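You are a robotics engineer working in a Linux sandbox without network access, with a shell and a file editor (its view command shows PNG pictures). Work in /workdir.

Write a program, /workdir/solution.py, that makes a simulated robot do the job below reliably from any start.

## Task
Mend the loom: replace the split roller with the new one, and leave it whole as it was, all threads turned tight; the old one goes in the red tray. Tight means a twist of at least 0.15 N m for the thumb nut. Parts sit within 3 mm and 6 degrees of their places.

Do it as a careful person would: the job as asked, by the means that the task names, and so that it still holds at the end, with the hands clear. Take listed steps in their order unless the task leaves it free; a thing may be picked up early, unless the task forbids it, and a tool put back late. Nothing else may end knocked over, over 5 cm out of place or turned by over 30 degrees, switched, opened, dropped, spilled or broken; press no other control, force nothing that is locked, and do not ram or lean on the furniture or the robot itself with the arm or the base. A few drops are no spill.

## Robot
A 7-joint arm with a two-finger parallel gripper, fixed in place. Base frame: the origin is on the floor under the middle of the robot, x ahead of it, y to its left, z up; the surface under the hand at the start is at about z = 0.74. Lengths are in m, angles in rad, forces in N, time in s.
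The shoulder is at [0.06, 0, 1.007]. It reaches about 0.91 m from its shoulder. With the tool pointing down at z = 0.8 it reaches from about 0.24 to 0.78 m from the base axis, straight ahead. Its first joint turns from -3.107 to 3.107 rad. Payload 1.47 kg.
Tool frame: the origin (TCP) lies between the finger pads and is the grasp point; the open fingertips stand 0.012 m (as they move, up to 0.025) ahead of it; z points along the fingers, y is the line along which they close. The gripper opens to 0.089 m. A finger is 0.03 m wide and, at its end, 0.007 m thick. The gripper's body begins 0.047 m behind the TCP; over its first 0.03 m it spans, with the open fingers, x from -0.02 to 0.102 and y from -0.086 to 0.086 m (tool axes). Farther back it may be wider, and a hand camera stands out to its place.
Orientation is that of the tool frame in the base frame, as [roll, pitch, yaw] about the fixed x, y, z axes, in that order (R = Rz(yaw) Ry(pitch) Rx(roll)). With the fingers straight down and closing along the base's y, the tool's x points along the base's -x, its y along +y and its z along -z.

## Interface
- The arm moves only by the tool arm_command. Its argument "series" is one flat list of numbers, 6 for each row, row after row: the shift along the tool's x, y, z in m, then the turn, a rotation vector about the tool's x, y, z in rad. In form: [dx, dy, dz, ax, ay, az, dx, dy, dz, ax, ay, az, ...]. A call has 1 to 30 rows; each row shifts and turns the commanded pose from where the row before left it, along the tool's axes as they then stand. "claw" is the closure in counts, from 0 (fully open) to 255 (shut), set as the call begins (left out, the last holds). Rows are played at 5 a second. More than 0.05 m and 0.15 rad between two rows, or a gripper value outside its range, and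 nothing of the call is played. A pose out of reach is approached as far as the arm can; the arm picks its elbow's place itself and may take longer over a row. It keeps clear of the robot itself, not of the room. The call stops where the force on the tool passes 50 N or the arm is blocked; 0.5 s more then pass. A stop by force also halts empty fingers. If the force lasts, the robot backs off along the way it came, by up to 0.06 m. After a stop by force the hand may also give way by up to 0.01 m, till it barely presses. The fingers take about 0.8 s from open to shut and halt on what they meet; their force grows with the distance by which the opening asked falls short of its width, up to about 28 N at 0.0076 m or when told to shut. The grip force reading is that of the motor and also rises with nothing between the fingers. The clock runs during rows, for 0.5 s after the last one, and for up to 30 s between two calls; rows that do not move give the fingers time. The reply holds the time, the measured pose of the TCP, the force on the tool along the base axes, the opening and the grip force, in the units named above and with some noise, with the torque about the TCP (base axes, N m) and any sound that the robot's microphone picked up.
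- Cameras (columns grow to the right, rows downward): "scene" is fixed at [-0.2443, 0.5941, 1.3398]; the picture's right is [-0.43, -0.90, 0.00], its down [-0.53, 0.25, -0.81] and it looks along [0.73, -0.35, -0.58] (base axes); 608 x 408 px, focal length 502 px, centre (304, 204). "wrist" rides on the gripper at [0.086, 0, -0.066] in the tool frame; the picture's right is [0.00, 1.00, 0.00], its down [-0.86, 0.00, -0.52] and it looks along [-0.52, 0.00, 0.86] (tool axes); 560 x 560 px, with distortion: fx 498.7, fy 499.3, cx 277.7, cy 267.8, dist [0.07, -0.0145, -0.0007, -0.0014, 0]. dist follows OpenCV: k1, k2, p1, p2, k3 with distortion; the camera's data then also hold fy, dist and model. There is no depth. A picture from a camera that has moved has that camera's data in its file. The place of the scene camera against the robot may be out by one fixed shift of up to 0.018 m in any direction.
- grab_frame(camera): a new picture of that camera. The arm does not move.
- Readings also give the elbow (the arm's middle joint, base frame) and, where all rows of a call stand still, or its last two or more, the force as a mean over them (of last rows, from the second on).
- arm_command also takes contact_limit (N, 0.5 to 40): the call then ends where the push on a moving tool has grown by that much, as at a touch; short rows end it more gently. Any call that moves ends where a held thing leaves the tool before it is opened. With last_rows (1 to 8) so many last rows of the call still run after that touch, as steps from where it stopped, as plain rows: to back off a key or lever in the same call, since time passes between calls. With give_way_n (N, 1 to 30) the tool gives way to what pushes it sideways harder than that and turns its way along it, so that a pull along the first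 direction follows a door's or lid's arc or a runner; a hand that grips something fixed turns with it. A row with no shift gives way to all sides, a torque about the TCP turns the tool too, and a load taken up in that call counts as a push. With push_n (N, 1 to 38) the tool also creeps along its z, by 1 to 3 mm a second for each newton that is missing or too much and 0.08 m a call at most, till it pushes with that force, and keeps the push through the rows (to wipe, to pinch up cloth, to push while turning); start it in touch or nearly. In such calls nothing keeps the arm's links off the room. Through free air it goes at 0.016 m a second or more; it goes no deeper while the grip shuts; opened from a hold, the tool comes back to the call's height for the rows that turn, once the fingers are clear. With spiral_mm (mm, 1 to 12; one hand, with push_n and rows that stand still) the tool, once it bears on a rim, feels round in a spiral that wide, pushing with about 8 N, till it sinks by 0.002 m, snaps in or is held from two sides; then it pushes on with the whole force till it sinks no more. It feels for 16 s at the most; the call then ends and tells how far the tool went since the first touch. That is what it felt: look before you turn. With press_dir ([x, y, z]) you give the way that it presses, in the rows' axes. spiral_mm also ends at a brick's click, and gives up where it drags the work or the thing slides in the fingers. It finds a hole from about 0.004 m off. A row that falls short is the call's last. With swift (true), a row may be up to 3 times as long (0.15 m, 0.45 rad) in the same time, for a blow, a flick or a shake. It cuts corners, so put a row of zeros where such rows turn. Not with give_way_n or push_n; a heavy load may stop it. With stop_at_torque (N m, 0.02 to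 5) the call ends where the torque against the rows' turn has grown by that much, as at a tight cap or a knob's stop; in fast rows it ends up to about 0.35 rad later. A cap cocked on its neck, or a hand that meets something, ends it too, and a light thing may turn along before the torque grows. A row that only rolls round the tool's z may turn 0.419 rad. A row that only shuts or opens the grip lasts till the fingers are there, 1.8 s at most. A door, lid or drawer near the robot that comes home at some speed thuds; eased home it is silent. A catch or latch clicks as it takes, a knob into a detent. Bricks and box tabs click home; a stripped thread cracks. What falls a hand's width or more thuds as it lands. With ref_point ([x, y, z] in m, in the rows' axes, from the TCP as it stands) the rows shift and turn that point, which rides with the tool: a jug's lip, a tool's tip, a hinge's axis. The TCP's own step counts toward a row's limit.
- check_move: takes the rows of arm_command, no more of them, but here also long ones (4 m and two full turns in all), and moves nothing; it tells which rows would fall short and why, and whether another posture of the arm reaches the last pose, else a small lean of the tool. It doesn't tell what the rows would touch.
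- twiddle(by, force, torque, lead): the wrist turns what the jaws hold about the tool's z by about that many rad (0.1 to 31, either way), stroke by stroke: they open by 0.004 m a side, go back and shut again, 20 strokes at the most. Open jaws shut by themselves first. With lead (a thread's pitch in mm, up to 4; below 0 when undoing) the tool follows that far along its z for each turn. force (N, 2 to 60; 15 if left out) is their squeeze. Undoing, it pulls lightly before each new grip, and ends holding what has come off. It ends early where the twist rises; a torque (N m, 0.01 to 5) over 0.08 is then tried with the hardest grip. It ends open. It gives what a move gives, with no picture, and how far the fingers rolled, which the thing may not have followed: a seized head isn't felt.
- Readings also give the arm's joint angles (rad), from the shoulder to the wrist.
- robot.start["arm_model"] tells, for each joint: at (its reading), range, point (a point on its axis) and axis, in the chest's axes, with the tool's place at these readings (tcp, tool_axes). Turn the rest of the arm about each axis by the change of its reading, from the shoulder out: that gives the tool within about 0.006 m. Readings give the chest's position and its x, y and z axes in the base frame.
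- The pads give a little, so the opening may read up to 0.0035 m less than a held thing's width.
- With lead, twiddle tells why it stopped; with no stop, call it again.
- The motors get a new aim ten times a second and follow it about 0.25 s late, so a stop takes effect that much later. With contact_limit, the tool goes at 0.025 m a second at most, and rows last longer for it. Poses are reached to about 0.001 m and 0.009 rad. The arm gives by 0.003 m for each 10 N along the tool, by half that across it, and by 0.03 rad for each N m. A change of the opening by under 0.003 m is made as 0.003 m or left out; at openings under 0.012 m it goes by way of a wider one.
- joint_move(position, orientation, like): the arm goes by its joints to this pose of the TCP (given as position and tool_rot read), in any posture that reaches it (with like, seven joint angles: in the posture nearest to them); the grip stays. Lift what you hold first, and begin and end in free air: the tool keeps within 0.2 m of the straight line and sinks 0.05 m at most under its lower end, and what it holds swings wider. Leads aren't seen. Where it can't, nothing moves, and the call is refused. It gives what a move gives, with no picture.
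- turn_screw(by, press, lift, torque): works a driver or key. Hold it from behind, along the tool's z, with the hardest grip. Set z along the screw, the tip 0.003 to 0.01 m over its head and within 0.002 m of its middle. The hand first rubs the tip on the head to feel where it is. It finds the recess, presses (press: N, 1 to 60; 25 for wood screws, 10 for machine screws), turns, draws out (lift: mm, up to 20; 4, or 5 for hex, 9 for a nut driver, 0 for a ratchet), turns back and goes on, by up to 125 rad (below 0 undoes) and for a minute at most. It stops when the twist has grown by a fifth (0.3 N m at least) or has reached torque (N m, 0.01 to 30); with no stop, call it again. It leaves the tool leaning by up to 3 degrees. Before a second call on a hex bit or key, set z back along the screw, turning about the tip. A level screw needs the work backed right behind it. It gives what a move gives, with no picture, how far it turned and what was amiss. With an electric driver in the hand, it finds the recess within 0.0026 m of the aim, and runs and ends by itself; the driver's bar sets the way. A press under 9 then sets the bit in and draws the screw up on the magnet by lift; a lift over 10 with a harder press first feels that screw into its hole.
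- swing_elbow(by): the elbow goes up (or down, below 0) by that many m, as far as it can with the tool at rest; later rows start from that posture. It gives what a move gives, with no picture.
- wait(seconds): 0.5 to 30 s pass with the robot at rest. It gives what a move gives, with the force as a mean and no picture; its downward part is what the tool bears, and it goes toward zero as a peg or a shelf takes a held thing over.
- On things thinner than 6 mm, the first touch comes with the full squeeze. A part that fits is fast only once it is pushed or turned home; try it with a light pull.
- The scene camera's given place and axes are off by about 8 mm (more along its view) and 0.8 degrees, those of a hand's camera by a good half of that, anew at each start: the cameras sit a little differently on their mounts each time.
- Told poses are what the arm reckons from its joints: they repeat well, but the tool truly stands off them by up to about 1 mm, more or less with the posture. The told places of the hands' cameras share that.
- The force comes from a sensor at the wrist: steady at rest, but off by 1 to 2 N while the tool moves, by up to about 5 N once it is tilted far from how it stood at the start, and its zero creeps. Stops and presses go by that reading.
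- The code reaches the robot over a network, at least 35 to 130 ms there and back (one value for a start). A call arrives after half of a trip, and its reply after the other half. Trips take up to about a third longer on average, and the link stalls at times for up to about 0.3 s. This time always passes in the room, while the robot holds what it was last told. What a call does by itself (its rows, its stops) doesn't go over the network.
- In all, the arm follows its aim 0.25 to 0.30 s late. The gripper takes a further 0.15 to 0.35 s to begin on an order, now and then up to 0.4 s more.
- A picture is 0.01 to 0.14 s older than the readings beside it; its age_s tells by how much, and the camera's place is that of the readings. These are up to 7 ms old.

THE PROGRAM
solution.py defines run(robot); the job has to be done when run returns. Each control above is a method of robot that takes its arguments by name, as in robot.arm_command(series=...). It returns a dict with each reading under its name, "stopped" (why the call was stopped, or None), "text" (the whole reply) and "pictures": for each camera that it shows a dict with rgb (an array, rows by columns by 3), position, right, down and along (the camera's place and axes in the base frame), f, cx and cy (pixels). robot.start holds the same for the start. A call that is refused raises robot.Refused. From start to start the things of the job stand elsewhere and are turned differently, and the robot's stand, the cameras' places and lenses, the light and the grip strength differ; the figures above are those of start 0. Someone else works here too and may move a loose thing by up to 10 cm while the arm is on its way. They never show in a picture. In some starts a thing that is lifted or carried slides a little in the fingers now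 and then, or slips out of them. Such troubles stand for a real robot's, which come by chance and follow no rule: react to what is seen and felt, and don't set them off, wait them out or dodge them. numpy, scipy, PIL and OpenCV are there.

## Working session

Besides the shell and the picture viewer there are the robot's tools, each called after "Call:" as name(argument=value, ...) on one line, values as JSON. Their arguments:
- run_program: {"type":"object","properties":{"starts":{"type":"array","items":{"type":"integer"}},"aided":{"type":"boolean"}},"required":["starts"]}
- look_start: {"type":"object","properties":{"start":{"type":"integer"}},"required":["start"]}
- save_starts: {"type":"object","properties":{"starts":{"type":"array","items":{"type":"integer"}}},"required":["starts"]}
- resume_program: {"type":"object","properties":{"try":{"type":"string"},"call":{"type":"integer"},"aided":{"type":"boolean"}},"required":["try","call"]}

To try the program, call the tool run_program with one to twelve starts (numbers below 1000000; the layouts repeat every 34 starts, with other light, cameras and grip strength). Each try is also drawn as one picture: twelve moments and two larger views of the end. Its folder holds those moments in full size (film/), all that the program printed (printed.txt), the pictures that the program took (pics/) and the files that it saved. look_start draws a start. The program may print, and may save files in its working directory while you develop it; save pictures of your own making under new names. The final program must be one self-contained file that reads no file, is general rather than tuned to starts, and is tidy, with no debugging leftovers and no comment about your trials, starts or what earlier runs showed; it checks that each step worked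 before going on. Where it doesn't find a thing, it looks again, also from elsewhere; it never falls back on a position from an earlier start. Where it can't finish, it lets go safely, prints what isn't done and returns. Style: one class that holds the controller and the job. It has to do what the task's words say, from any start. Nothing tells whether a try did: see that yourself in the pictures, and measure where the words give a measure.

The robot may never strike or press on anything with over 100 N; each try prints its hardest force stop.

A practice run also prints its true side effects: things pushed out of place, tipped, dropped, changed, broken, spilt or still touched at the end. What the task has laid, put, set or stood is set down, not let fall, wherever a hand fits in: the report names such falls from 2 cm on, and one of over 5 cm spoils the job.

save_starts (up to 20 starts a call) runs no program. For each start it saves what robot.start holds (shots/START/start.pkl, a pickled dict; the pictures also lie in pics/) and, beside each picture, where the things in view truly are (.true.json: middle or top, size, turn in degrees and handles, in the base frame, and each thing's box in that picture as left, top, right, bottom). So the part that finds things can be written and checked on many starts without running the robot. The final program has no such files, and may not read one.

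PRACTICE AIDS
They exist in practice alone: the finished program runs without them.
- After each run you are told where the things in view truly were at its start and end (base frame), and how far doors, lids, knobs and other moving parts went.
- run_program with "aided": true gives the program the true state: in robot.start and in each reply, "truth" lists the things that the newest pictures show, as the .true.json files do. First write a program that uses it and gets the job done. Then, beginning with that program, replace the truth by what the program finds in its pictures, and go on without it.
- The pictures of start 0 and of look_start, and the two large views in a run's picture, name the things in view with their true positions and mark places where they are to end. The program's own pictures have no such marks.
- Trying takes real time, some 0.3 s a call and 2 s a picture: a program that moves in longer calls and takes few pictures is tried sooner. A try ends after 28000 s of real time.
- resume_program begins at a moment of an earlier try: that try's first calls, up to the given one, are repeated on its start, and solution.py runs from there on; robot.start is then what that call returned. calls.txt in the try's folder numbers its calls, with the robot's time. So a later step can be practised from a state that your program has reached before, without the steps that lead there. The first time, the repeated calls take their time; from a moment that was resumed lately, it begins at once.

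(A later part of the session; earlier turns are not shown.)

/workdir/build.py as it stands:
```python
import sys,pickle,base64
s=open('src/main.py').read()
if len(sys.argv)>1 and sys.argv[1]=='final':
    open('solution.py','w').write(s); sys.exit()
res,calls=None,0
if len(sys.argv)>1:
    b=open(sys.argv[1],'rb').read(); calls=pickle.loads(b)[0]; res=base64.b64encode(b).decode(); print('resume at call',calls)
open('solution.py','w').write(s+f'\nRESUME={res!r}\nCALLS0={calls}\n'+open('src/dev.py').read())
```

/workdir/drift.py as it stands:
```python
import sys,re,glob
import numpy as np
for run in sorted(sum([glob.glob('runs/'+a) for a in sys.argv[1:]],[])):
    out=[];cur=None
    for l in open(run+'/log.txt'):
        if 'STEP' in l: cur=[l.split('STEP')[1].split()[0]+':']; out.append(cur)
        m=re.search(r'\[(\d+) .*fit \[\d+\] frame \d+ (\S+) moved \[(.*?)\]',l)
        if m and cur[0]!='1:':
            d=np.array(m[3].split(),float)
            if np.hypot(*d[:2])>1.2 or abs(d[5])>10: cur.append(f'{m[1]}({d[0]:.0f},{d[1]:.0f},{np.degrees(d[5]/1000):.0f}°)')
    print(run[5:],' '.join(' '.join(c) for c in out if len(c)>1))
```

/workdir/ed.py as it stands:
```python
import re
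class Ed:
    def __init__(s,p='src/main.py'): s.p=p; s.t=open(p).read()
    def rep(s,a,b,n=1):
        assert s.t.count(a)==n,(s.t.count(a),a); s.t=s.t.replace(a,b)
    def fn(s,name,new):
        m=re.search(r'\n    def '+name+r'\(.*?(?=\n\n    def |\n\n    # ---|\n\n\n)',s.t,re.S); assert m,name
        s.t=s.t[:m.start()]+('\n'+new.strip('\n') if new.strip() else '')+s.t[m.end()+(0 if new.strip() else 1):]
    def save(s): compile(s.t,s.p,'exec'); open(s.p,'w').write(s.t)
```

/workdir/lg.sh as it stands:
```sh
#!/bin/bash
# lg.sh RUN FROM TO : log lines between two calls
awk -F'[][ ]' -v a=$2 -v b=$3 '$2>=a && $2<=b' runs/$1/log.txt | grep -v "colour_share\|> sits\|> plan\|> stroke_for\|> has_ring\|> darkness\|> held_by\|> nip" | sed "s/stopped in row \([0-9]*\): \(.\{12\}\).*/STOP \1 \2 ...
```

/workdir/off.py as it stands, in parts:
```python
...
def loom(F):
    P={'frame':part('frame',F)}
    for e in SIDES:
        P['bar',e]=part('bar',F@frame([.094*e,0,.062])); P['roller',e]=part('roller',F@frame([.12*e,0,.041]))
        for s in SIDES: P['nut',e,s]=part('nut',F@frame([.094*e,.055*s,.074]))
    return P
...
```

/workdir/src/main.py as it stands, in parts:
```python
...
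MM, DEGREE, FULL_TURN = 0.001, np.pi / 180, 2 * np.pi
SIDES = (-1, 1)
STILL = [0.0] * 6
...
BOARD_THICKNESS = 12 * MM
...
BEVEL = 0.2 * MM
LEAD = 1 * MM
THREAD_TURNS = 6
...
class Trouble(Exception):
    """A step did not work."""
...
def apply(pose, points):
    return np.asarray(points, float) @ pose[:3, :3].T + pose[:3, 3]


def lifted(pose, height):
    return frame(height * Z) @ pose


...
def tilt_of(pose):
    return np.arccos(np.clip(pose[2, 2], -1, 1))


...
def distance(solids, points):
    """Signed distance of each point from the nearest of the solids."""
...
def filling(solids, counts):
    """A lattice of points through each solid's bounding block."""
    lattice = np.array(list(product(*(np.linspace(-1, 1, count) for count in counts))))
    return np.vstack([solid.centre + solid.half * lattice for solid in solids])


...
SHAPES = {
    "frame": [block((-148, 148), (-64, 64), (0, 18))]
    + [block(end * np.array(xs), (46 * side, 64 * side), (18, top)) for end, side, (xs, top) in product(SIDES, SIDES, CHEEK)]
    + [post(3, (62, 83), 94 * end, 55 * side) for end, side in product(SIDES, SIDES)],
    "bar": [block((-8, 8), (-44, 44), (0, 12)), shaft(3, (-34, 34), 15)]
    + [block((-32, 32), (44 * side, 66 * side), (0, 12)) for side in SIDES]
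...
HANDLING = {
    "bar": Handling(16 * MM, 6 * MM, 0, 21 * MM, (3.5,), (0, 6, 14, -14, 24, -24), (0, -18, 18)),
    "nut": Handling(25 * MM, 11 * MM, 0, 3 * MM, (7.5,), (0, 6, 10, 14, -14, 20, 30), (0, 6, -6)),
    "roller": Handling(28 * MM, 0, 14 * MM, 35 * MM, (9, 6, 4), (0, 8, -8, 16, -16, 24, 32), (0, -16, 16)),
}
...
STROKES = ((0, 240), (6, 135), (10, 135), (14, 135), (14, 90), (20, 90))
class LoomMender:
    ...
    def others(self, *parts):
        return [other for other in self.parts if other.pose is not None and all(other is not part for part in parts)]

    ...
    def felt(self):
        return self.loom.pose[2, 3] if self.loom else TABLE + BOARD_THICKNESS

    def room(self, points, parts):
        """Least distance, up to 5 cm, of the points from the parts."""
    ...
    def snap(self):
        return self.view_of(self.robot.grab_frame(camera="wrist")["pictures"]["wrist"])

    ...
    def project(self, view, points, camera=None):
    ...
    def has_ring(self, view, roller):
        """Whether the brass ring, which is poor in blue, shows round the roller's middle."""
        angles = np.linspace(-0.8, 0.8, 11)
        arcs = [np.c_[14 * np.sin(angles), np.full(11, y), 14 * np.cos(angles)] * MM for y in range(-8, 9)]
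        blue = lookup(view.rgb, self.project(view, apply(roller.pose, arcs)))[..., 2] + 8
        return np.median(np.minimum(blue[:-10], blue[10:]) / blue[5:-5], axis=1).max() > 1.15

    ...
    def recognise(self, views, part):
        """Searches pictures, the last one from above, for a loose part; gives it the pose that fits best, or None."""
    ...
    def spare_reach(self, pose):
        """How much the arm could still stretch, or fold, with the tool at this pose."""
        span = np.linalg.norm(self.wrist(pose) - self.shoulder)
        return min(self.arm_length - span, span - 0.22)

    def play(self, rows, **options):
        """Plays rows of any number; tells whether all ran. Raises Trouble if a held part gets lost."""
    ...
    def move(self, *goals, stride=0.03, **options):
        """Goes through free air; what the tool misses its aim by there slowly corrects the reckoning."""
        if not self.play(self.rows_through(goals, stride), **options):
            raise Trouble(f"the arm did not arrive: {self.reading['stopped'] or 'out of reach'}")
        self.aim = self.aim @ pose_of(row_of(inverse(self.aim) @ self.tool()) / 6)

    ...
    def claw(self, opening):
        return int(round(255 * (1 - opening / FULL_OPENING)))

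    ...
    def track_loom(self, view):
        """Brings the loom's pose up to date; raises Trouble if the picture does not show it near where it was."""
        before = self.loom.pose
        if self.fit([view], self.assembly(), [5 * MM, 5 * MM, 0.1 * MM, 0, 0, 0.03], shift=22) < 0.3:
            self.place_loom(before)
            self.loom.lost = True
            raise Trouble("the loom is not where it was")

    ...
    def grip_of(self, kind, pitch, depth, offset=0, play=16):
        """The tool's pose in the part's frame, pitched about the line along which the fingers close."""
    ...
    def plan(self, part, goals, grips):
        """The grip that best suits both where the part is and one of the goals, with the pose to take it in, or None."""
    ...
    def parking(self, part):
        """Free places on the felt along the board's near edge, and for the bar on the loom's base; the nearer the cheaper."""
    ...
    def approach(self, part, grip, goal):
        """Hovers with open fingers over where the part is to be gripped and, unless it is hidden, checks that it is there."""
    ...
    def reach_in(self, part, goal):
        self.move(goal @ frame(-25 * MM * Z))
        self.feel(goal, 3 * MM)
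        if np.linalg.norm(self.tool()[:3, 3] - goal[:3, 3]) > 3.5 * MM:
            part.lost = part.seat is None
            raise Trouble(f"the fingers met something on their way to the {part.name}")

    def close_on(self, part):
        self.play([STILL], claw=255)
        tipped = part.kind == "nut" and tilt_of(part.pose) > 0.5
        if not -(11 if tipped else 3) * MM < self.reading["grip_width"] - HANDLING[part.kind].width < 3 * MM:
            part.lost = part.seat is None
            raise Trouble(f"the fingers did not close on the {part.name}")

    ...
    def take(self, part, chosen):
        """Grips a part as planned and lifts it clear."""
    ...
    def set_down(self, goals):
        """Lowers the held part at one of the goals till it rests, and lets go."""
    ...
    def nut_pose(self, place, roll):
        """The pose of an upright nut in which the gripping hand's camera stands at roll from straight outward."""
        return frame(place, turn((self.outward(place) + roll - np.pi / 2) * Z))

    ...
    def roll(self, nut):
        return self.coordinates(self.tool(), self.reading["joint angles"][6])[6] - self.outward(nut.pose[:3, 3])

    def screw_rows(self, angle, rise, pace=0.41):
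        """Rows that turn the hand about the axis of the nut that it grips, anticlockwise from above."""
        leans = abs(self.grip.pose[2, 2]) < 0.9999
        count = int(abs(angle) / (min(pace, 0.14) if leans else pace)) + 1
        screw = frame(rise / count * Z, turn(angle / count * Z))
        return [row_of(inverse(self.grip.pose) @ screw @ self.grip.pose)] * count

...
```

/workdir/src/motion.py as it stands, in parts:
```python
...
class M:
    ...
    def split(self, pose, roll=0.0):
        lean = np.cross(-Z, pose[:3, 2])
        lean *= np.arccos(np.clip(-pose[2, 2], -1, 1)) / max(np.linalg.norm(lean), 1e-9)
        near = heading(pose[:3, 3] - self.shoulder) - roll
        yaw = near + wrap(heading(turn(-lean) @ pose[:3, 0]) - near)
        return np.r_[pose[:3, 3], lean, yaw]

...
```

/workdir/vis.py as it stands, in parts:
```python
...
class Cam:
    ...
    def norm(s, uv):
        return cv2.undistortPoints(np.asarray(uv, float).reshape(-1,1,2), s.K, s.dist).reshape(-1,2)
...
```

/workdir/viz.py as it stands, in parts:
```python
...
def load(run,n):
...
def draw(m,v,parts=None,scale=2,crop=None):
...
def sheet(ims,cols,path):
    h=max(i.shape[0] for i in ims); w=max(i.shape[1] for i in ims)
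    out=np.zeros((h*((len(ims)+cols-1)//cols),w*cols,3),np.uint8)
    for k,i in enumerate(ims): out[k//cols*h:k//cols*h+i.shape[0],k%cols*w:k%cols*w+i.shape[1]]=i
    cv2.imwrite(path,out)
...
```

```bash
cd /workdir && ./lg.sh 020_start12 163 180 170 | grep -v "snap\|claw': 0\|> examine\|= examine\|= sits"; echo; ./lg.sh 020_start12 244 256 170 | grep -v "snap\|claw': 0\|> examine\|= examine\|= sits"; echo;  ./lg.sh 020_start12 262 287 170 | grep -v "snap\|claw': 0\|> examine\|= examine\|= sits"; ./lg.sh 020_start12 317 320 170;  ./lg.sh 020_start9 228 234 170
```

```text
[163 307s] . 1 {'claw': 255} [558.9 408.2 841.5] F [-0.6, -0.3, -0.19] T 0.0 w 0.016 q7 0.126 
[164 309s] . 8 {'cl': 5} [558.6 407.8 870.2] F [-0.3, -0.1, -0.8] T 0.01 w 0.016 q7 0.113 
[164 309s] > set_down
[165 311s] . 11 [493.6 475.8 877. ] F [-0.2, -0.3, -0.7] T -0.01 w 0.0 q7 0.271 ['STOP 8 the held thi
[165 311s] ! set_down the spring bar slipped out of the fingers
[165 311s] > stand_clear
[165 311s] > let_go
[166 313s] . 1 {'claw': 163} [493.9 475.9 877.3] F [-0.24, -0.12, -0.22] T 0.0 w 0.0319 q7 0.271 
[167 314s] . 4 [493.5 475.5 922.5] F [-0.52, -0.16, -0.11] T 0.01 w 0.0319 q7 0.253 
[168 315s] . 1 [493.6 475.4 922.2] F [-0.25, -0.08, -0.21] T 0.01 w 0.0319 q7 0.253 
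[168 315s] > relocate spring bar
[170 317s] fit [35] frame 6 0.58 moved [ 0.2 0.2 -0. 0. 0. -2.6] err [0.5 0.5 1.4]
[170 317s] fit [35] bar 1 0.18 moved [ -1.8 1. -0.9 -29. 0. 6.9] err [ 58.4 -58.1 44. ]
[170 317s] > find spring bar
[172 319s] recognise [36] spring bar ('at', array([499.9, 462.6, 753.9]), 'tilt', 18.9, 'err', array([ -0.5, -2.5, -16.6])) cpu 8.9
[178 342s] recognise [37, 38, 39] spring bar ('at', array([497.3, 464.5, 755.4]), 'tilt', 15.4, 'err', array([ -1.1, -1.8, -14.9])) cpu 23.3
[178 342s] > lay_aside spring bar
[178 342s] > take spring bar
[178 342s] ! take there is no way to grip the spring bar
[178 342s] ! lay_aside there is no way to grip the spring bar
[178 342s] > stand_clear
[179 367s] . 1 [473.1 437.4 934. ] F [-0.3, -0.38, 0.05] T 0.01 w 0.0888 q7 0.325 
[179 367s] > relocate spring bar

[244 652s] recognise [67, 68, 69] spring bar ('at', array([496.6, 464.5, 754.6]), 'tilt', 16.1, 'err', array([ -1.6, -1.8, -15.7])) cpu 22.7
[244 652s] > lay_aside spring bar
[244 652s] > take spring bar
[244 652s] ! take there is no way to grip the spring bar
[244 652s] ! lay_aside there is no way to grip the spring bar
[244 652s] > stand_clear
[245 676s] . 1 [472.8 437. 933.1] F [-0.27, -0.31, -0.32] T 0.01 w 0.0888 q7 0.668 
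[245 676s] > relocate spring bar
[247 678s] fit [70] frame 6 0.6 moved [ 0.1 -0.4 -0. 0. 0. 0.6] err [0.5 0.2 1.3]
[247 678s] fit [70] bar 1 0.2 moved [ -2. 1. 1.3 -36.5 0. 6.1] err [ 58.3 -58.1 46.1]
[247 678s] > find spring bar
[249 680s] recognise [71] spring bar ('at', array([499.9, 462.8, 753.9]), 'tilt', 17.5, 'err', array([ -0.4, -2.6, -16.5])) cpu 8.2
[255 702s] recognise [72, 73, 74] spring bar ('at', array([500.3, 468.2, 770.7]), 'tilt', 0.0, 'err', array([0.3, 0.2, 0.7])) cpu 22.2
[255 702s] > lay_aside spring bar
[255 702s] STEP 5 scrap split roller

[262 738s] . 1 {'claw': 255} [576.5 389.3 809.6] F [-0.6, 0.05, 0.01] T -0.01 w 0.0275 q7 0.288 
[263 741s] . 11 {'cl': 5} [576.8 389.4 852.9] F [-0.5, -0.3, -0.7] T 0.01 w 0.0275 q7 0.272 
[263 741s] > set_down
[264 742s] . 14 [621. 343.3 888.1] F [-0.1, -0.5, -0.2] T 0.01 w 0.0 q7 0.126 ['STOP 6 the held thi
[264 742s] ! set_down the split roller slipped out of the fingers
[264 742s] > stand_clear
[265 743s] . 1 [620.7 343.6 888. ] F [-0.35, -0.38, -0.18] T 0.01 w 0.0 q7 0.127 
[265 743s] > relocate split roller
[267 745s] fit [77] frame 5 0.53 moved [ 0.3 -0.3 -0. 0. 0. 0.5] err [0.1 0. 1.3]
[267 745s] fit [77] roller 1 0.73 moved [-0. -0.7 -0.6 10. 0. 0.1] err [0.1 0.4 0.2]
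[269 747s] recognise [78] tray ('at', array([679.6, 283. , 752.7]), 'tilt', 0.0, 'err', array([ 0.6, -0. , 0.7])) cpu 2.2
[269 747s] > pick split roller
[269 747s] plan 0.0 [ 0. 0. 15.7 0. 0. 0. ] 0.044 spin 0.0 cpu 0.1
[269 747s] > take split roller
[270 752s] . 11 {'claw': 129} [576.9 388.5 869.6] F [-0.31, 0.02, -0.19] T 0.02 w 0.0441 q7 0.255 
[271 752s] fit [79] frame 6 0.58 moved [-0.2 0.1 -0. 0. 0. -0.2] err [0.1 0.3 1.2]
[272 754s] . 2 [576.5 389.1 834.2] F [-0.1, -0.1, 0.3] T 0.02 w 0.0441 q7 0.283 
[273 756s] . 9 {'cl': 3.0} [576.4 389.2 809.3] F [-0.5, -0.3, 0.1] T 0.01 w 0.0441 q7 0.291 
[274 758s] . 1 {'claw': 255} [576.3 389.4 809.4] F [-0.61, -0.2, 0.12] T 0.0 w 0.0275 q7 0.291 
[275 761s] . 11 {'cl': 5} [576.9 389.4 852.6] F [-0.1, -0.2, -0.9] T 0.01 w 0.0275 q7 0.265 
[275 761s] > set_down
[276 764s] . 14 [679.7 283.3 816. ] F [-0.25, -0.2, -0.56] T 0.01 w 0.0275 q7 -0.014 
[277 764s] fit [80] roller 1 0.51 moved [-0.5 -1.2 1.1 53.1 -0. -0.7] err [0.8 0.2 2.1]
[277 764s] in hand vs aim [-0.5 -1.2 1.1 53.1 -0. -0.7] vs first 
[278 766s] . 9 {'cl': 3.0} [681.9 283.7 791.1] F [-0.3, -0.4, -0.4] T 0.01 w 0.0275 q7 -0.044 
[279 768s] . 16 {'cl': 3.0} [681.7 284. 788.9] F [-0.3, -0.2, 0.7] T 0.01 w 0.0275 q7 -0.044 ['STOP 5 the force on
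[280 770s] . 14 {'cl': 3.0} [681.5 284. 788.9] F [-0.5, -0.2, 0.7] T 0.01 w 0.0275 q7 -0.044 ['STOP 4 the force on
[280 770s] > let_go
[281 771s] . 1 {'claw': 129} [681.5 284. 788.8] F [-0.29, -0.46, -0.02] T 0.0 w 0.0443 q7 -0.044 
[282 772s] . 4 [683.4 285.1 833.7] F [-0.46, -0.19, 0.0] T 0.01 w 0.0443 q7 -0.07 
[283 772s] fit [81] roller 1 0.73 moved [ 0.9 0.3 -0.2 7. 0. 1.1] err [0.5 0.5 0.5]
[285 775s] recognise [82] tray ('at', array([679.9, 282.9, 752.7]), 'tilt', 0.0, 'err', array([ 0.9, -0.1, 0.7])) cpu 2.2
[286 775s] fit [83] roller 1 0.82 moved [ 1. -0.4 0.3 -0.4 0. 1.3] err [ 1. -0.5 0.8]
[286 775s] STEP 6 put_in new roller
[286 775s] > pick new roller
[286 775s] plan 1.5 [ 0. 16. 15.7 0. 0. 0. ] 0.036000000000000004 spin -0.0 cpu 0.6
[286 775s] > take new roller
[287 783s] . 21 {'claw': 152} [341.2 593.9 843.3] F [-0.57, -0.22, -0.21] T 0.02 w 0.0357 q7 0.719 
[317 832s] snap 89
[317 832s] fit [89] frame 6 0.56 moved [ 0. 0.2 -0. 0. 0. -0.1] err [0.3 0.3 1.1]
[317 832s] fit [89] bar 1 0.51 moved [ 0.9 0.6 -0.5 1.8 -0. 5.4] err [0.8 0.5 0.2]
[317 832s] = sits True
[317 832s] STEP 8 fasten thumb nut
[317 832s] = stroke_for (0, 4.1887902047863905)
[317 832s] > lay_aside thumb nut
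[317 832s] > pick thumb nut
[317 832s] plan 0.38 [ 0. -6. 28.3 0. 0. 0. ] 0.041 spin 0.0 cpu 0.4
[317 832s] > take thumb nut
[318 836s] . 11 {'claw': 137} [511.9 260.2 841.8] F [-0.44, -0.33, -0.07] T 0.01 w 0.0407 q7 0.663 
[319 836s] snap 90
[319 836s] fit [90] nut 1 0.02 moved [-0.3 0.1 -0. 0. 0. -0. ] err [-36.9 48. 0.9]
[319 836s] ! take the thumb nut is not where it was
[319 836s] ! pick the thumb nut is not where it was
[319 836s] > stand_clear
[319 836s] > let_go
[320 837s] . 1 {'claw': 137} [511.9 260.2 841.9] F [-0.7, -0.39, 0.12] T 0.02 w 0.0407 q7 0.663 
[228 435s] snap 49
[228 435s] fit [49] frame 6 0.57 moved [ 0.3 -1.1 0. 0. 0. -6.7] err [-1.6 -0.5 -0.1]
[228 435s] fit [49] bar 1 0.47 moved [ 0.1 -0.8 0.5 6.3 0. 3.9] err [-1.2 -0.8 -0.1]
[228 435s] = sits True
[228 435s] STEP 8 fasten thumb nut
[228 435s] = stroke_for (0, 4.1887902047863905)
[228 435s] > lay_aside thumb nut
[228 435s] > pick thumb nut
[228 435s] plan 0.0 [ 0. 0. 28.3 0. 0. 0. ] 0.041 spin 0.0 cpu 0.4
[228 435s] > take thumb nut
[229 439s] . 11 {'claw': 137} [456.1 175.2 839.7] F [0.3, 0.8, -0.45] T 0.02 w 0.0407 q7 -0.096 
[230 439s] snap 50
[230 439s] fit [50] nut 1 0.68 moved [-0.4 -0.3 0. 0. 0. -0. ] err [-1.7 -0.1 -0.8]
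[231 441s] . 2 [456.5 176.4 805.4] F [-0.3, 0.6, -0.3] T 0.01 w 0.0407 q7 -0.208 
[232 444s] . 9 {'cl': 3.0} [456.3 175.1 779.2] F [-0.1, 0.5, -0.3] T 0.02 w 0.0407 q7 -0.284 
[233 446s] . 1 {'claw': 255} [455.4 175.7 779.1] F [-0.1, 0.53, -0.17] T 0.02 w 0.0 q7 -0.283 
[233 446s] ! take the fingers did not close on the thumb nut
[233 446s] ! pick the fingers did not close on the thumb nut
[233 446s] > stand_clear
[233 446s] > let_go
[234 447s] . 1 {'claw': 137} [455.4 175.7 779.1] F [-0.09, 0.49, -0.18] T 0.02 w 0.0407 q7 -0.283 
```

View /workdir/o.png

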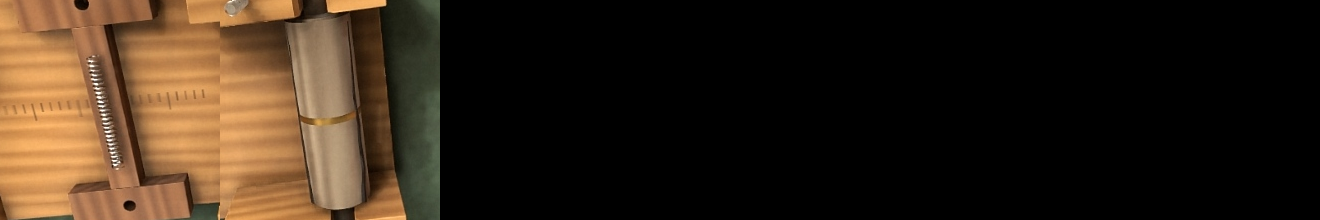

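```bash
cd /workdir && python - <<'E'
from ed import Ed
e=Ed()
e.rep("np.array([0, 35, 70]) * MM if loose","np.array([0, 18, 40, 65]) * MM if loose")
e.rep('''                if part.kind != "roller" or any(self.has_ring(view, part) for view in views):
                    found.append((support, part.pose))
''','''                if not self.buried(part) and (part.kind != "roller" or any(self.has_ring(view, part) for view in views)):
                    found.append((support, part.pose))
''')
e.rep('''    def bed_down(self, part):''','''    def buried(self, part):
        """Whether the part would lie well inside another thing."""
        points = filling(SHAPES[part.kind], (3, 5, 3))
        points = apply(part.pose, points[distance(SHAPES[part.kind], points) < BEVEL])
        return points[:, 2].min() < self.felt() - BOARD_THICKNESS - 5 * MM or self.room(points, self.others(part)) < -5 * MM

    def bed_down(self, part):''')
e.fn('grips','''
    def grips(self, kind):
        handling = HANDLING[kind]
        return [self.grip_of(kind, *choice) for choice in product(handling.pitches, handling.depths, handling.offsets, (16, 8))]
''')
e.fn('pick','''
    def pick(self, part, goals, grips=None):
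        """Takes up a part with a grip that suits the goals; if there is none, it is first moved to a handier place."""
        grips = grips or self.grips(part.kind)
        chosen = self.plan(part, goals, grips)
        if not chosen:
            self.take(part, self.plan(part, self.parking(part), self.grips(part.kind)))
            self.set_down(self.parking(part))
            chosen = self.plan(part, goals, grips)
        self.take(part, chosen)
''')
e.rep('''            self.pick(nut, [(0, self.loom.pose @ nut.home)], [pitch])''','''            self.pick(nut, [(0, self.loom.pose @ lifted(nut.home, THREAD_TURNS * LEAD))], [self.nut_grip(pitch, np.inf)])''')
e.fn('stroke_for','''
    def stroke_for(self, nut):
        """The hand's pitch (degrees) and the sweep (rad) with which the nut can be turned on its stud."""
        place = apply(self.loom.pose, nut.home[:3, 3] + 25 * MM * Z)
        for pitch, sweep in STROKES:
            tools = [self.nut_pose(place, side * sweep * DEGREE / 2) @ self.nut_grip(pitch, 0).pose for side in SIDES]
            if min(self.spare_reach(tool) for tool in tools) > 10 * MM:
                return pitch, sweep * DEGREE
        raise Trouble("a thumb nut is out of reach")
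''')
e.fn('nut_grip','''
    def nut_grip(self, pitch, rise):
        """A grip for turning a nut that stands so high over its seat; it keeps the fingertips well above the spring."""
        depth = min(2 + rise / MM + 9 * np.sin(pitch * DEGREE), HANDLING["nut"].depths[0])
        return self.grip_of("nut", pitch, depth, offset=6 * bool(pitch), play=12)

    def rise(self, nut):
        return nut.seat[2, 3] - nut.home[2, 3]
''')
e.fn('grip_nut','''
    def grip_nut(self, nut, pitch, roll):
        """Comes to a nut on its stud and grips it, with the hand at that roll."""
        grip = self.nut_grip(pitch, self.rise(nut))
        self.approach(nut, grip, self.nut_pose(nut.pose[:3, 3], roll) @ grip.pose)
        self.stud = nut.pose[:2, 3]
        self.reach_in(nut, self.nut_pose(nut.pose[:3, 3], roll) @ grip.pose)
        self.idle_torque = self.reading["ft_torque"][2]
        self.close_on(nut)
''')
e.fn('regrip','''
    def regrip(self, nut, pitch, roll):
        """Lets go of the nut, turns the hand above it to that roll and grips it again.

        The hand keeps to one axis unless the nut is clearly off it: following each picture would walk the loom along.
        """
        self.play([STILL], claw=self.claw(self.grip.opening))
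        self.play([np.r_[12 * MM * self.aim[2, :3], 0, 0, 0]] + self.screw_rows(roll - self.roll(nut), 0) + [STILL])
        self.track_loom(self.snap())
        if np.linalg.norm(nut.pose[:2, 3] - self.stud) > 3.5 * MM:
            self.stud = nut.pose[:2, 3]
        self.grip = self.nut_grip(pitch, self.rise(nut))
        self.move(self.nut_pose(np.r_[self.stud, nut.pose[2, 3]], roll) @ self.grip.pose, stride=6 * MM)
        self.idle_torque = self.reading["ft_torque"][2]
        self.close_on(nut)
''')
e.rep("if nut.seat[2, 3] - nut.home[2, 3] > (THREAD_TURNS - 0.1) * LEAD and","if self.rise(nut) > (THREAD_TURNS - 0.1) * LEAD and")
e.rep("to_seat = (nut.seat[2, 3] - nut.home[2, 3]) / LEAD","to_seat = self.rise(nut) / LEAD")
e.rep('''                nut.pose = self.loom.pose @ nut.seat
                return
            self.move(lifted(self.aim, 8 * MM))''','''                nut.pose = self.loom.pose @ nut.seat
                self.stud = nut.pose[:2, 3]
                return
            self.move(lifted(self.aim, 8 * MM))''')
e.rep("self.held = self.in_hand = self.first_seen = self.grip = None","self.held = self.in_hand = self.first_seen = self.grip = self.stud = None")
e.save()
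E
python build.py
cat > t6.py <<'E'
import sys,time
from viz import *
run=sys.argv[1]; ims=[]
for group in sys.argv[2:]:
    ns=[int(a) for a in group.split(',')]
    m,v=load(run,ns[-1]); vs=[load(run,n)[1] for n in ns]
    part=[p for p in m.parts if p.lost or p.pose is None][0]
    t=time.process_time(); ok=m.recognise(vs,part)
    print(ns,part.name,ok,ok and (part.pose[:3,3]*1000,np.degrees(M.tilt_of(part.pose))),round(time.process_time()-t,1))
    if ok:
        c=m.project(v,part.pose[:3,3]).astype(int).clip(150,410); ims.append(draw(m,v,[part],1,(c[0]-150,c[1]-150,c[0]+150,c[1]+150)))
if ims: sheet(ims,4,'o.png')
E
python t6.py 020_start12 36 37,38,39 67,68,69
```

```text
[36] spring bar True (array([500.27, 468.88, 771.21]), np.float64(2.929632450379428)) 10.6
[37, 38, 39] spring bar True (array([500.36, 468.71, 770.79]), np.float64(1.7075472925031877e-06)) 36.2
[67, 68, 69] spring bar True (array([500.46, 468.36, 770.76]), np.float64(0.0)) 36.0
```

Call:
run_program(starts=[2,6,9,12,30,1,29,11], aided=true)

```text
start 2: the program ran to its end; ended at 1101 s after 554 calls; force stops 0; side effects: none; picture: runs/021_start2/film.png
truly, at the start (base frame, m): roller middle [0.4, 0.569, 0.793], turned 45.0 degrees; spring bar middle [0.418, 0.551, 0.823], turned -45.0 degrees; roller middle [0.284, 0.597, 0.766], turned 4.0 degrees; spring bar middle [0.551, 0.418, 0.823], turned -45.0 degrees; thumb nut middle [0.379, 0.512, 0.834], turned -45.0 degrees; thumb nut middle [0.457, 0.59, 0.834], turned -45.0 degrees; thumb nut middle [0.512, 0.379, 0.834], turned -45.0 degrees; thumb nut middle [0.59, 0.457, 0.834], turned -45.0 degrees; split roller middle [0.569, 0.4, 0.793], turned 45.0 degrees; scrap tray top [0.679, 0.283, 0.756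], turned -45.0 degrees; green project board middle [0.474, 0.445, 0.748], turned -45.0 degrees; loom frame middle [0.484, 0.484, 0.793], turned -45.0 degrees; red tray middle [0.679, 0.283, 0.763], turned -45.0 degrees
truly, at the end (base frame, m): roller middle [0.4, 0.569, 0.793], turned 45.0 degrees; spring bar middle [0.419, 0.55, 0.823], turned -45.0 degrees; roller middle [0.57, 0.399, 0.793], turned -135.0 degrees; spring bar middle [0.553, 0.418, 0.823], turned -45.0 degrees; thumb nut middle [0.38, 0.511, 0.834], turned -45.0 degrees; thumb nut middle [0.457, 0.589, 0.834], turned -45.0 degrees; thumb nut middle [0.46, 0.317, 0.76], turned 113.0 degrees; thumb nut middle [0.572, 0.205, 0.76], turned 140.0 degrees; split roller middle [0.681, 0.278, 0.77], turned 45.0 degrees; scrap tray top [0.679, 0.283, 0.756], turned -45.0 degrees; red tray middle [0.679, 0.283, 0.763], turned -45.0 degrees; green project board middle [0.474, 0.445, 0.748], turned -45.0 degrees; loom frame middle [0.485, 0.484, 0.793], turned -45.0 degrees
Trying again: there is no way to grip the thumb nut.
Trying again: there is no way to grip the thumb nut.
Trying again: the thumb nut slipped out of the fingers.
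Trying again: there is no way to grip the thumb nut.
Trying again: there is no way to grip the thumb nut.
Trying again: there is no way to grip the thumb nut.
Trying again: the fingers did not close on the thumb nut.
Trying again: there is no way to grip the thumb nut.
Trying again: there is no way to grip the thumb nut.
Trying again: there is no way to grip the thumb nut.
Stopped: there is no way to grip the thumb nut. Not done: screw on the far thumb nut; screw on the near thumb nut; tighten a thumb nut at the other end; tighten a thumb nut at the other end; check the result.

start 6: the program ran to its end; ended at 971 s after 530 calls; force stops 0; side effects: none; picture: runs/021_start6/film.png
truly, at the start (base frame, m): roller middle [0.435, 0.534, 0.793], turned 45.0 degrees; spring bar middle [0.453, 0.515, 0.823], turned -45.0 degrees; roller middle [0.284, 0.622, 0.766], turned 23.0 degrees; spring bar middle [0.586, 0.383, 0.823], turned -45.0 degrees; thumb nut middle [0.414, 0.477, 0.834], turned -45.0 degrees; thumb nut middle [0.492, 0.554, 0.834], turned -45.0 degrees; thumb nut middle [0.547, 0.344, 0.834], turned -45.0 degrees; thumb nut middle [0.625, 0.421, 0.834], turned -45.0 degrees; split roller middle [0.605, 0.364, 0.793], turned 45.0 degrees; scrap tray top [0.714, 0.247, 0.756], turned -45.0 degrees
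truly, at the end (base frame, m): roller middle [0.441, 0.531, 0.793], turned 47.0 degrees; spring bar middle [0.46, 0.514, 0.823], turned -43.0 degrees; roller middle [0.615, 0.367, 0.793], turned 47.0 degrees; spring bar middle [0.597, 0.385, 0.823], turned -43.0 degrees; thumb nut middle [0.422, 0.474, 0.834], turned -63.0 degrees; thumb nut middle [0.497, 0.554, 0.834], turned -66.0 degrees; thumb nut middle [0.56, 0.346, 0.834], turned 165.0 degrees; thumb nut middle [0.635, 0.426, 0.834], turned 60.0 degrees; split roller middle [0.714, 0.248, 0.77], turned 45.0 degrees; scrap tray top [0.715, 0.248, 0.756], turned -45.0 degrees; loom frame middle [0.529, 0.45, 0.793], turned -43.0 degrees; green project board middle [0.51, 0.41, 0.748], turned -45.0 degrees; red tray middle [0.715, 0.248, 0.763], turned -45.0 degrees; leaflet middle [0.786, 0.615, 0.873], turned -39.0 degrees
Trying again: the arm did not arrive: out of reach.
Trying again: the arm did not arrive: out of reach.
Trying again: the arm did not arrive: out of reach.
The loom is mended.

start 9: the program ran to its end; ended at 729 s after 406 calls; force stops 0; side effects: none; picture: runs/021_start9/film.png
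truly, at the start (base frame, m): roller middle [0.328, 0.499, 0.793], turned 45.0 degrees; spring bar middle [0.347, 0.48, 0.823], turned -45.0 degrees; roller middle [0.208, 0.634, 0.766], turned -114.0 degrees; spring bar middle [0.48, 0.347, 0.823], turned -45.0 degrees; thumb nut middle [0.308, 0.441, 0.834], turned -45.0 degrees; thumb nut middle [0.386, 0.519, 0.834], turned -45.0 degrees; thumb nut middle [0.441, 0.308, 0.834], turned -45.0 degrees; thumb nut middle [0.519, 0.386, 0.834], turned -45.0 degrees; split roller middle [0.498, 0.329, 0.793], turned 45.0 degrees; scrap tray top [0.608, 0.212, 0.756], turned -45.0 degrees; red tray middle [0.608, 0.212, 0.763], turned -45.0 degrees; green project board middle [0.403, 0.375, 0.748], turned -45.0 degrees; loom frame middle [0.414, 0.414, 0.793], turned -45.0 degrees
truly, at the end (base frame, m): roller middle [0.326, 0.498, 0.793], turned 44.0 degrees; spring bar middle [0.344, 0.479, 0.823], turned -46.0 degrees; roller middle [0.492, 0.324, 0.793], turned -136.0 degrees; spring bar middle [0.474, 0.344, 0.823], turned -46.0 degrees; thumb nut middle [0.305, 0.441, 0.834], turned -66.0 degrees; thumb nut middle [0.384, 0.517, 0.834], turned -68.0 degrees; thumb nut middle [0.435, 0.306, 0.834], turned -66.0 degrees; thumb nut middle [0.514, 0.382, 0.834], turned -82.0 degrees; split roller middle [0.607, 0.211, 0.77], turned 45.0 degrees; loom frame middle [0.409, 0.412, 0.793], turned -46.0 degrees; green project board middle [0.403, 0.375, 0.748], turned -45.0 degrees; red tray middle [0.608, 0.212, 0.763], turned -45.0 degrees; leaflet middle [0.694, 0.535, 0.873], turned -61.0 degrees
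The loom is mended.

start 12: the program ran to its end; ended at 1136 s after 586 calls; force stops 0; side effects: none; picture: runs/021_start12/film.png
truly, at the start (base frame, m): roller middle [0.4, 0.569, 0.793], turned 45.0 degrees; spring bar middle [0.418, 0.551, 0.823], turned -45.0 degrees; roller middle [0.33, 0.583, 0.766], turned -135.0 degrees; spring bar middle [0.551, 0.418, 0.823], turned -45.0 degrees; thumb nut middle [0.379, 0.512, 0.834], turned -45.0 degrees; thumb nut middle [0.457, 0.59, 0.834], turned -45.0 degrees; thumb nut middle [0.512, 0.379, 0.834], turned -45.0 degrees; thumb nut middle [0.59, 0.457, 0.834], turned -45.0 degrees; split roller middle [0.569, 0.4, 0.793], turned 45.0 degrees; scrap tray top [0.679, 0.283, 0.756], turned -45.0 degrees
truly, at the end (base frame, m): roller middle [0.412, 0.566, 0.793], turned 48.0 degrees; spring bar middle [0.432, 0.549, 0.823], turned -42.0 degrees; roller middle [0.592, 0.407, 0.793], turned -132.0 degrees; spring bar middle [0.573, 0.424, 0.823], turned -42.0 degrees; thumb nut middle [0.395, 0.508, 0.834], turned -61.0 degrees; thumb nut middle [0.468, 0.59, 0.834], turned -63.0 degrees; thumb nut middle [0.535, 0.383, 0.834], turned 123.0 degrees; thumb nut middle [0.609, 0.465, 0.834], turned 100.0 degrees; split roller middle [0.681, 0.282, 0.77], turned 45.0 degrees; scrap tray top [0.679, 0.283, 0.756], turned -45.0 degrees; loom frame middle [0.502, 0.487, 0.793], turned -42.0 degrees; green project board middle [0.474, 0.446, 0.748], turned -45.0 degrees; red tray middle [0.679, 0.283, 0.763], turned -45.0 degrees; leaflet middle [0.726, 0.656, 0.873], turned -28.0 degrees
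Trying again: the spring bar slipped out of the fingers.
Trying again: the spring bar has slid in the fingers.
Trying again: there is no way to grip the thumb nut.
Trying again: the arm did not arrive: out of reach.
Trying again: the arm did not arrive: out of reach.
Trying again: the thumb nut slipped out of the fingers.
The loom is mended.

start 30: the program ran to its end; ended at 876 s after 483 calls; force stops 0; side effects: none; picture: runs/021_start30/film.png
truly, at the start (base frame, m): roller middle [0.364, 0.605, 0.793], turned 45.0 degrees; spring bar middle [0.383, 0.586, 0.823], turned -45.0 degrees; roller middle [0.288, 0.548, 0.766], turned -45.0 degrees; spring bar middle [0.515, 0.453, 0.823], turned -45.0 degrees; thumb nut middle [0.344, 0.547, 0.834], turned -45.0 degrees; thumb nut middle [0.421, 0.625, 0.834], turned -45.0 degrees; thumb nut middle [0.477, 0.414, 0.834], turned -45.0 degrees; thumb nut middle [0.554, 0.492, 0.834], turned -45.0 degrees; split roller middle [0.534, 0.435, 0.793], turned 45.0 degrees; scrap tray top [0.643, 0.318, 0.756], turned -45.0 degrees; red tray middle [0.643, 0.318, 0.763], turned -45.0 degrees; green project board middle [0.438, 0.481, 0.748], turned -45.0 degrees; loom frame middle [0.449, 0.52, 0.793], turned -45.0 degrees
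truly, at the end (base frame, m): roller middle [0.365, 0.604, 0.793], turned 45.0 degrees; spring bar middle [0.384, 0.585, 0.823], turned -45.0 degrees; roller middle [0.535, 0.434, 0.793], turned -135.0 degrees; spring bar middle [0.515, 0.452, 0.823], turned -45.0 degrees; thumb nut middle [0.345, 0.547, 0.834], turned -68.0 degrees; thumb nut middle [0.423, 0.624, 0.834], turned -68.0 degrees; thumb nut middle [0.478, 0.414, 0.834], turned 164.0 degrees; thumb nut middle [0.556, 0.491, 0.834], turned 158.0 degrees; split roller middle [0.646, 0.319, 0.77], turned 45.0 degrees; scrap tray top [0.644, 0.318, 0.756], turned -45.0 degrees; loom frame middle [0.45, 0.519, 0.793], turned -45.0 degrees; green project board middle [0.438, 0.481, 0.748], turned -45.0 degrees; red tray middle [0.644, 0.318, 0.763], turned -45.0 degrees; leaflet middle [0.664, 0.712, 0.873], turned -48.0 degrees
Trying again: the thumb nut slipped out of the fingers.
Trying again: the thumb nut has slid in the fingers.
Trying again: the thumb nut slipped out of the fingers.
The loom is mended.

start 1: the program ran to its end; ended at 796 s after 438 calls; force stops 0; side effects: none; picture: runs/021_start1/film.png
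truly, at the start (base frame, m): roller middle [0.399, 0.499, 0.793], turned 45.0 degrees; spring bar middle [0.418, 0.48, 0.823], turned -45.0 degrees; roller middle [0.25, 0.523, 0.766], turned 86.0 degrees; spring bar middle [0.551, 0.347, 0.823], turned -45.0 degrees; thumb nut middle [0.379, 0.441, 0.834], turned -45.0 degrees; thumb nut middle [0.457, 0.519, 0.834], turned -45.0 degrees; thumb nut middle [0.512, 0.308, 0.834], turned -45.0 degrees; thumb nut middle [0.59, 0.386, 0.834], turned -45.0 degrees; split roller middle [0.569, 0.329, 0.793], turned 45.0 degrees; scrap tray top [0.679, 0.212, 0.756], turned -45.0 degrees
truly, at the end (base frame, m): roller middle [0.398, 0.499, 0.793], turned 45.0 degrees; spring bar middle [0.417, 0.48, 0.823], turned -45.0 degrees; roller middle [0.566, 0.328, 0.793], turned 45.0 degrees; spring bar middle [0.548, 0.347, 0.823], turned -45.0 degrees; thumb nut middle [0.378, 0.442, 0.834], turned -65.0 degrees; thumb nut middle [0.456, 0.519, 0.834], turned -69.0 degrees; thumb nut middle [0.51, 0.308, 0.834], turned 166.0 degrees; thumb nut middle [0.588, 0.386, 0.834], turned 153.0 degrees; split roller middle [0.677, 0.212, 0.77], turned 45.0 degrees; loom frame middle [0.483, 0.414, 0.793], turned -45.0 degrees; green project board middle [0.474, 0.375, 0.748], turned -45.0 degrees; red tray middle [0.679, 0.212, 0.763], turned -45.0 degrees; leaflet middle [0.688, 0.619, 0.873], turned -58.0 degrees
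Trying again: the split roller slipped out of the fingers.
The loom is mended.

start 29: the program ran to its end; ended at 1077 s after 602 calls; force stops 0; side effects: none; picture: runs/021_start29/film.png
truly, at the start (base frame, m): roller middle [0.505, 0.463, 0.793], turned 45.0 degrees; spring bar middle [0.524, 0.445, 0.823], turned -45.0 degrees; roller middle [0.345, 0.577, 0.766], turned 61.0 degrees; spring bar middle [0.657, 0.312, 0.823], turned -45.0 degrees; thumb nut middle [0.485, 0.406, 0.834], turned -45.0 degrees; thumb nut middle [0.563, 0.484, 0.834], turned -45.0 degrees; thumb nut middle [0.618, 0.273, 0.834], turned -45.0 degrees; thumb nut middle [0.696, 0.351, 0.834], turned -45.0 degrees; split roller middle [0.675, 0.294, 0.793], turned 45.0 degrees; scrap tray top [0.785, 0.177, 0.756], turned -45.0 degrees
truly, at the end (base frame, m): roller middle [0.508, 0.463, 0.793], turned 45.0 degrees; spring bar middle [0.526, 0.444, 0.823], turned -45.0 degrees; roller middle [0.677, 0.292, 0.793], turned 45.0 degrees; spring bar middle [0.66, 0.31, 0.823], turned -45.0 degrees; thumb nut middle [0.487, 0.405, 0.834], turned -68.0 degrees; thumb nut middle [0.62, 0.272, 0.834], turned -51.0 degrees; thumb nut middle [0.698, 0.35, 0.834], turned -81.0 degrees; split roller middle [0.786, 0.176, 0.77], turned 45.0 degrees; scrap tray top [0.785, 0.177, 0.756], turned -45.0 degrees; loom frame middle [0.593, 0.377, 0.793], turned -45.0 degrees; green project board middle [0.58, 0.34, 0.748], turned -45.0 degrees; red tray middle [0.785, 0.177, 0.763], turned -45.0 degrees; leaflet middle [0.837, 0.509, 0.873], turned -41.0 degrees
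Trying again: the fingers did not close on the thumb nut.
The loom is mended.

start 11: the program ran to its end; ended at 933 s after 480 calls; force stops 0; side effects: none; picture: runs/021_start11/film.png
truly, at the start (base frame, m): roller middle [0.4, 0.569, 0.793], turned 45.0 degrees; spring bar middle [0.418, 0.551, 0.823], turned -45.0 degrees; roller middle [0.325, 0.619, 0.766], turned -134.0 degrees; spring bar middle [0.551, 0.418, 0.823], turned -45.0 degrees; thumb nut middle [0.379, 0.512, 0.834], turned -45.0 degrees; thumb nut middle [0.457, 0.59, 0.834], turned -45.0 degrees; thumb nut middle [0.512, 0.379, 0.834], turned -45.0 degrees; thumb nut middle [0.59, 0.457, 0.834], turned -45.0 degrees; split roller middle [0.569, 0.4, 0.793], turned 45.0 degrees; scrap tray top [0.679, 0.283, 0.756], turned -45.0 degrees
truly, at the end (base frame, m): roller middle [0.399, 0.57, 0.793], turned 45.0 degrees; spring bar middle [0.418, 0.551, 0.823], turned -45.0 degrees; roller middle [0.569, 0.4, 0.793], turned -135.0 degrees; spring bar middle [0.55, 0.418, 0.823], turned -45.0 degrees; thumb nut middle [0.379, 0.512, 0.834], turned -45.0 degrees; thumb nut middle [0.457, 0.59, 0.834], turned -45.0 degrees; thumb nut middle [0.459, 0.318, 0.76], turned 113.0 degrees; thumb nut middle [0.515, 0.262, 0.76], turned -174.0 degrees; split roller middle [0.678, 0.284, 0.77], turned 45.0 degrees; scrap tray top [0.679, 0.283, 0.756], turned -45.0 degrees; red tray middle [0.679, 0.283, 0.763], turned -45.0 degrees; green project board middle [0.474, 0.446, 0.748], turned -45.0 degrees; loom frame middle [0.485, 0.485, 0.793], turned -45.0 degrees; leaflet middle [0.666, 0.637, 0.873], turned -44.0 degrees
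Trying again: there is no way to grip the thumb nut.
Trying again: there is no way to grip the thumb nut.
Trying again: there is no way to grip the thumb nut.
Trying again: there is no way to grip the thumb nut.
Trying again: there is no way to grip the thumb nut.
Trying again: there is no way to grip the thumb nut.
Trying again: there is no way to grip the thumb nut.
Trying again: there is no way to grip the thumb nut.
Trying again: the fingers did not close on the thumb nut.
Trying again: there is no way to grip the thumb nut.
Stopped: there is no way to grip the thumb nut. Not done: screw on the far thumb nut; screw on the near thumb nut; tighten a thumb nut at the other end; tighten a thumb nut at the other end; check the result.
```

```bash
cd /workdir && grep " ! \|STEP\|= stroke" runs/021_start6/log.txt runs/021_start12/log.txt | cut -d: -f2- | cut -c1-100 | awk '{printf "%s | ", $0} END {print ""}'; python drift.py '021_*'
```

```text
[0 0s] STEP 1 survey | [21 53s] STEP 2 take_off thumb nut | [21 53s]    = stroke_for (0, 4.1887902047863905) | [95 198s] STEP 3 take_off thumb nut | [95 198s]    = stroke_for (6, 2.356194490192345) | [141 292s]  ! unscrew the arm did not arrive: out of reach | [144 295s]    = stroke_for (6, 2.356194490192345) | [190 388s]  ! unscrew the arm did not arrive: out of reach | [193 391s]    = stroke_for (6, 2.356194490192345) | [223 445s] STEP 4 take_off spring bar | [237 468s] STEP 5 scrap split roller | [256 501s] STEP 6 put_in new roller | [272 535s] STEP 7 put_in spring bar | [289 562s] STEP 8 fasten thumb nut | [289 562s]    = stroke_for (6, 2.356194490192345) | [344 670s]  ! tighten the arm did not arrive: out of reach | [347 674s]    = stroke_for (10, 2.356194490192345) | [417 802s] STEP 9 fasten thumb nut | [417 802s]    = stroke_for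 (0, 4.1887902047863905) | [502 934s] STEP 10 fasten thumb nut | [502 934s]    = stroke_for (0, 4.1887902047863905) | [512 947s] STEP 11 fasten thumb nut | [512 947s]    = stroke_for (6, 2.356194490192345) | [525 962s] STEP 12 inspect | [0 0s] STEP 1 survey | [21 52s] STEP 2 take_off thumb nut | [21 52s]    = stroke_for (0, 4.1887902047863905) | [95 200s] STEP 3 take_off thumb nut | [95 200s]    = stroke_for (0, 4.1887902047863905) | [167 325s] STEP 4 take_off spring bar | [181 347s] STEP 5 scrap split roller | [200 380s] STEP 6 put_in new roller | [216 413s] STEP 7 put_in spring bar | [223 424s]  ! insert the spring bar slipped out of the fingers | [247 501s]  ! insert the spring bar has slid in the fingers | [280 595s] STEP 8 fasten thumb nut | [280 595s]    = stroke_for (0, 4.1887902047863905) | [295 619s]  ! take there is no way to grip the thumb nut | [295 619s]  ! pick there is no way to grip the thumb nut | [308 644s]    = stroke_for (6, 2.356194490192345) | [375 781s]  ! tighten the arm did not arrive: out of reach | [377 783s]  ! let_go the arm did not arrive: out of reach | [377 783s]  ! stand_clear the arm did not arrive: out of reach | [378 784s]    = stroke_for (14, 1.5707963267948966) | [452 907s] STEP 9 fasten thumb nut | [452 907s]    = stroke_for (0, 4.1887902047863905) | [460 918s]  ! insert the thumb nut slipped out of the fingers | [460 918s]  ! start_thread the thumb nut slipped out of the fingers | [471 941s]    = stroke_for (0, 4.1887902047863905) | [556 1098s] STEP 10 fasten thumb nut | [556 1098s]    = stroke_for (0, 4.1887902047863905) | [568 1113s] STEP 11 fasten thumb nut | [568 1113s]    = stroke_for (10, 2.356194490192345) | [581 1128s] STEP 12 inspect | 
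021_start1 
021_start11 
021_start12 8: 326(1,1,0°) 350(1,2,1°) 356(2,3,1°) 362(1,3,1°) 368(2,3,1°) 374(2,2,1°) 9: 496(-1,-4,-2°)
021_start2 
021_start29 
021_start30 
021_start6 9: 427(1,-1,-0°)
021_start9 
```

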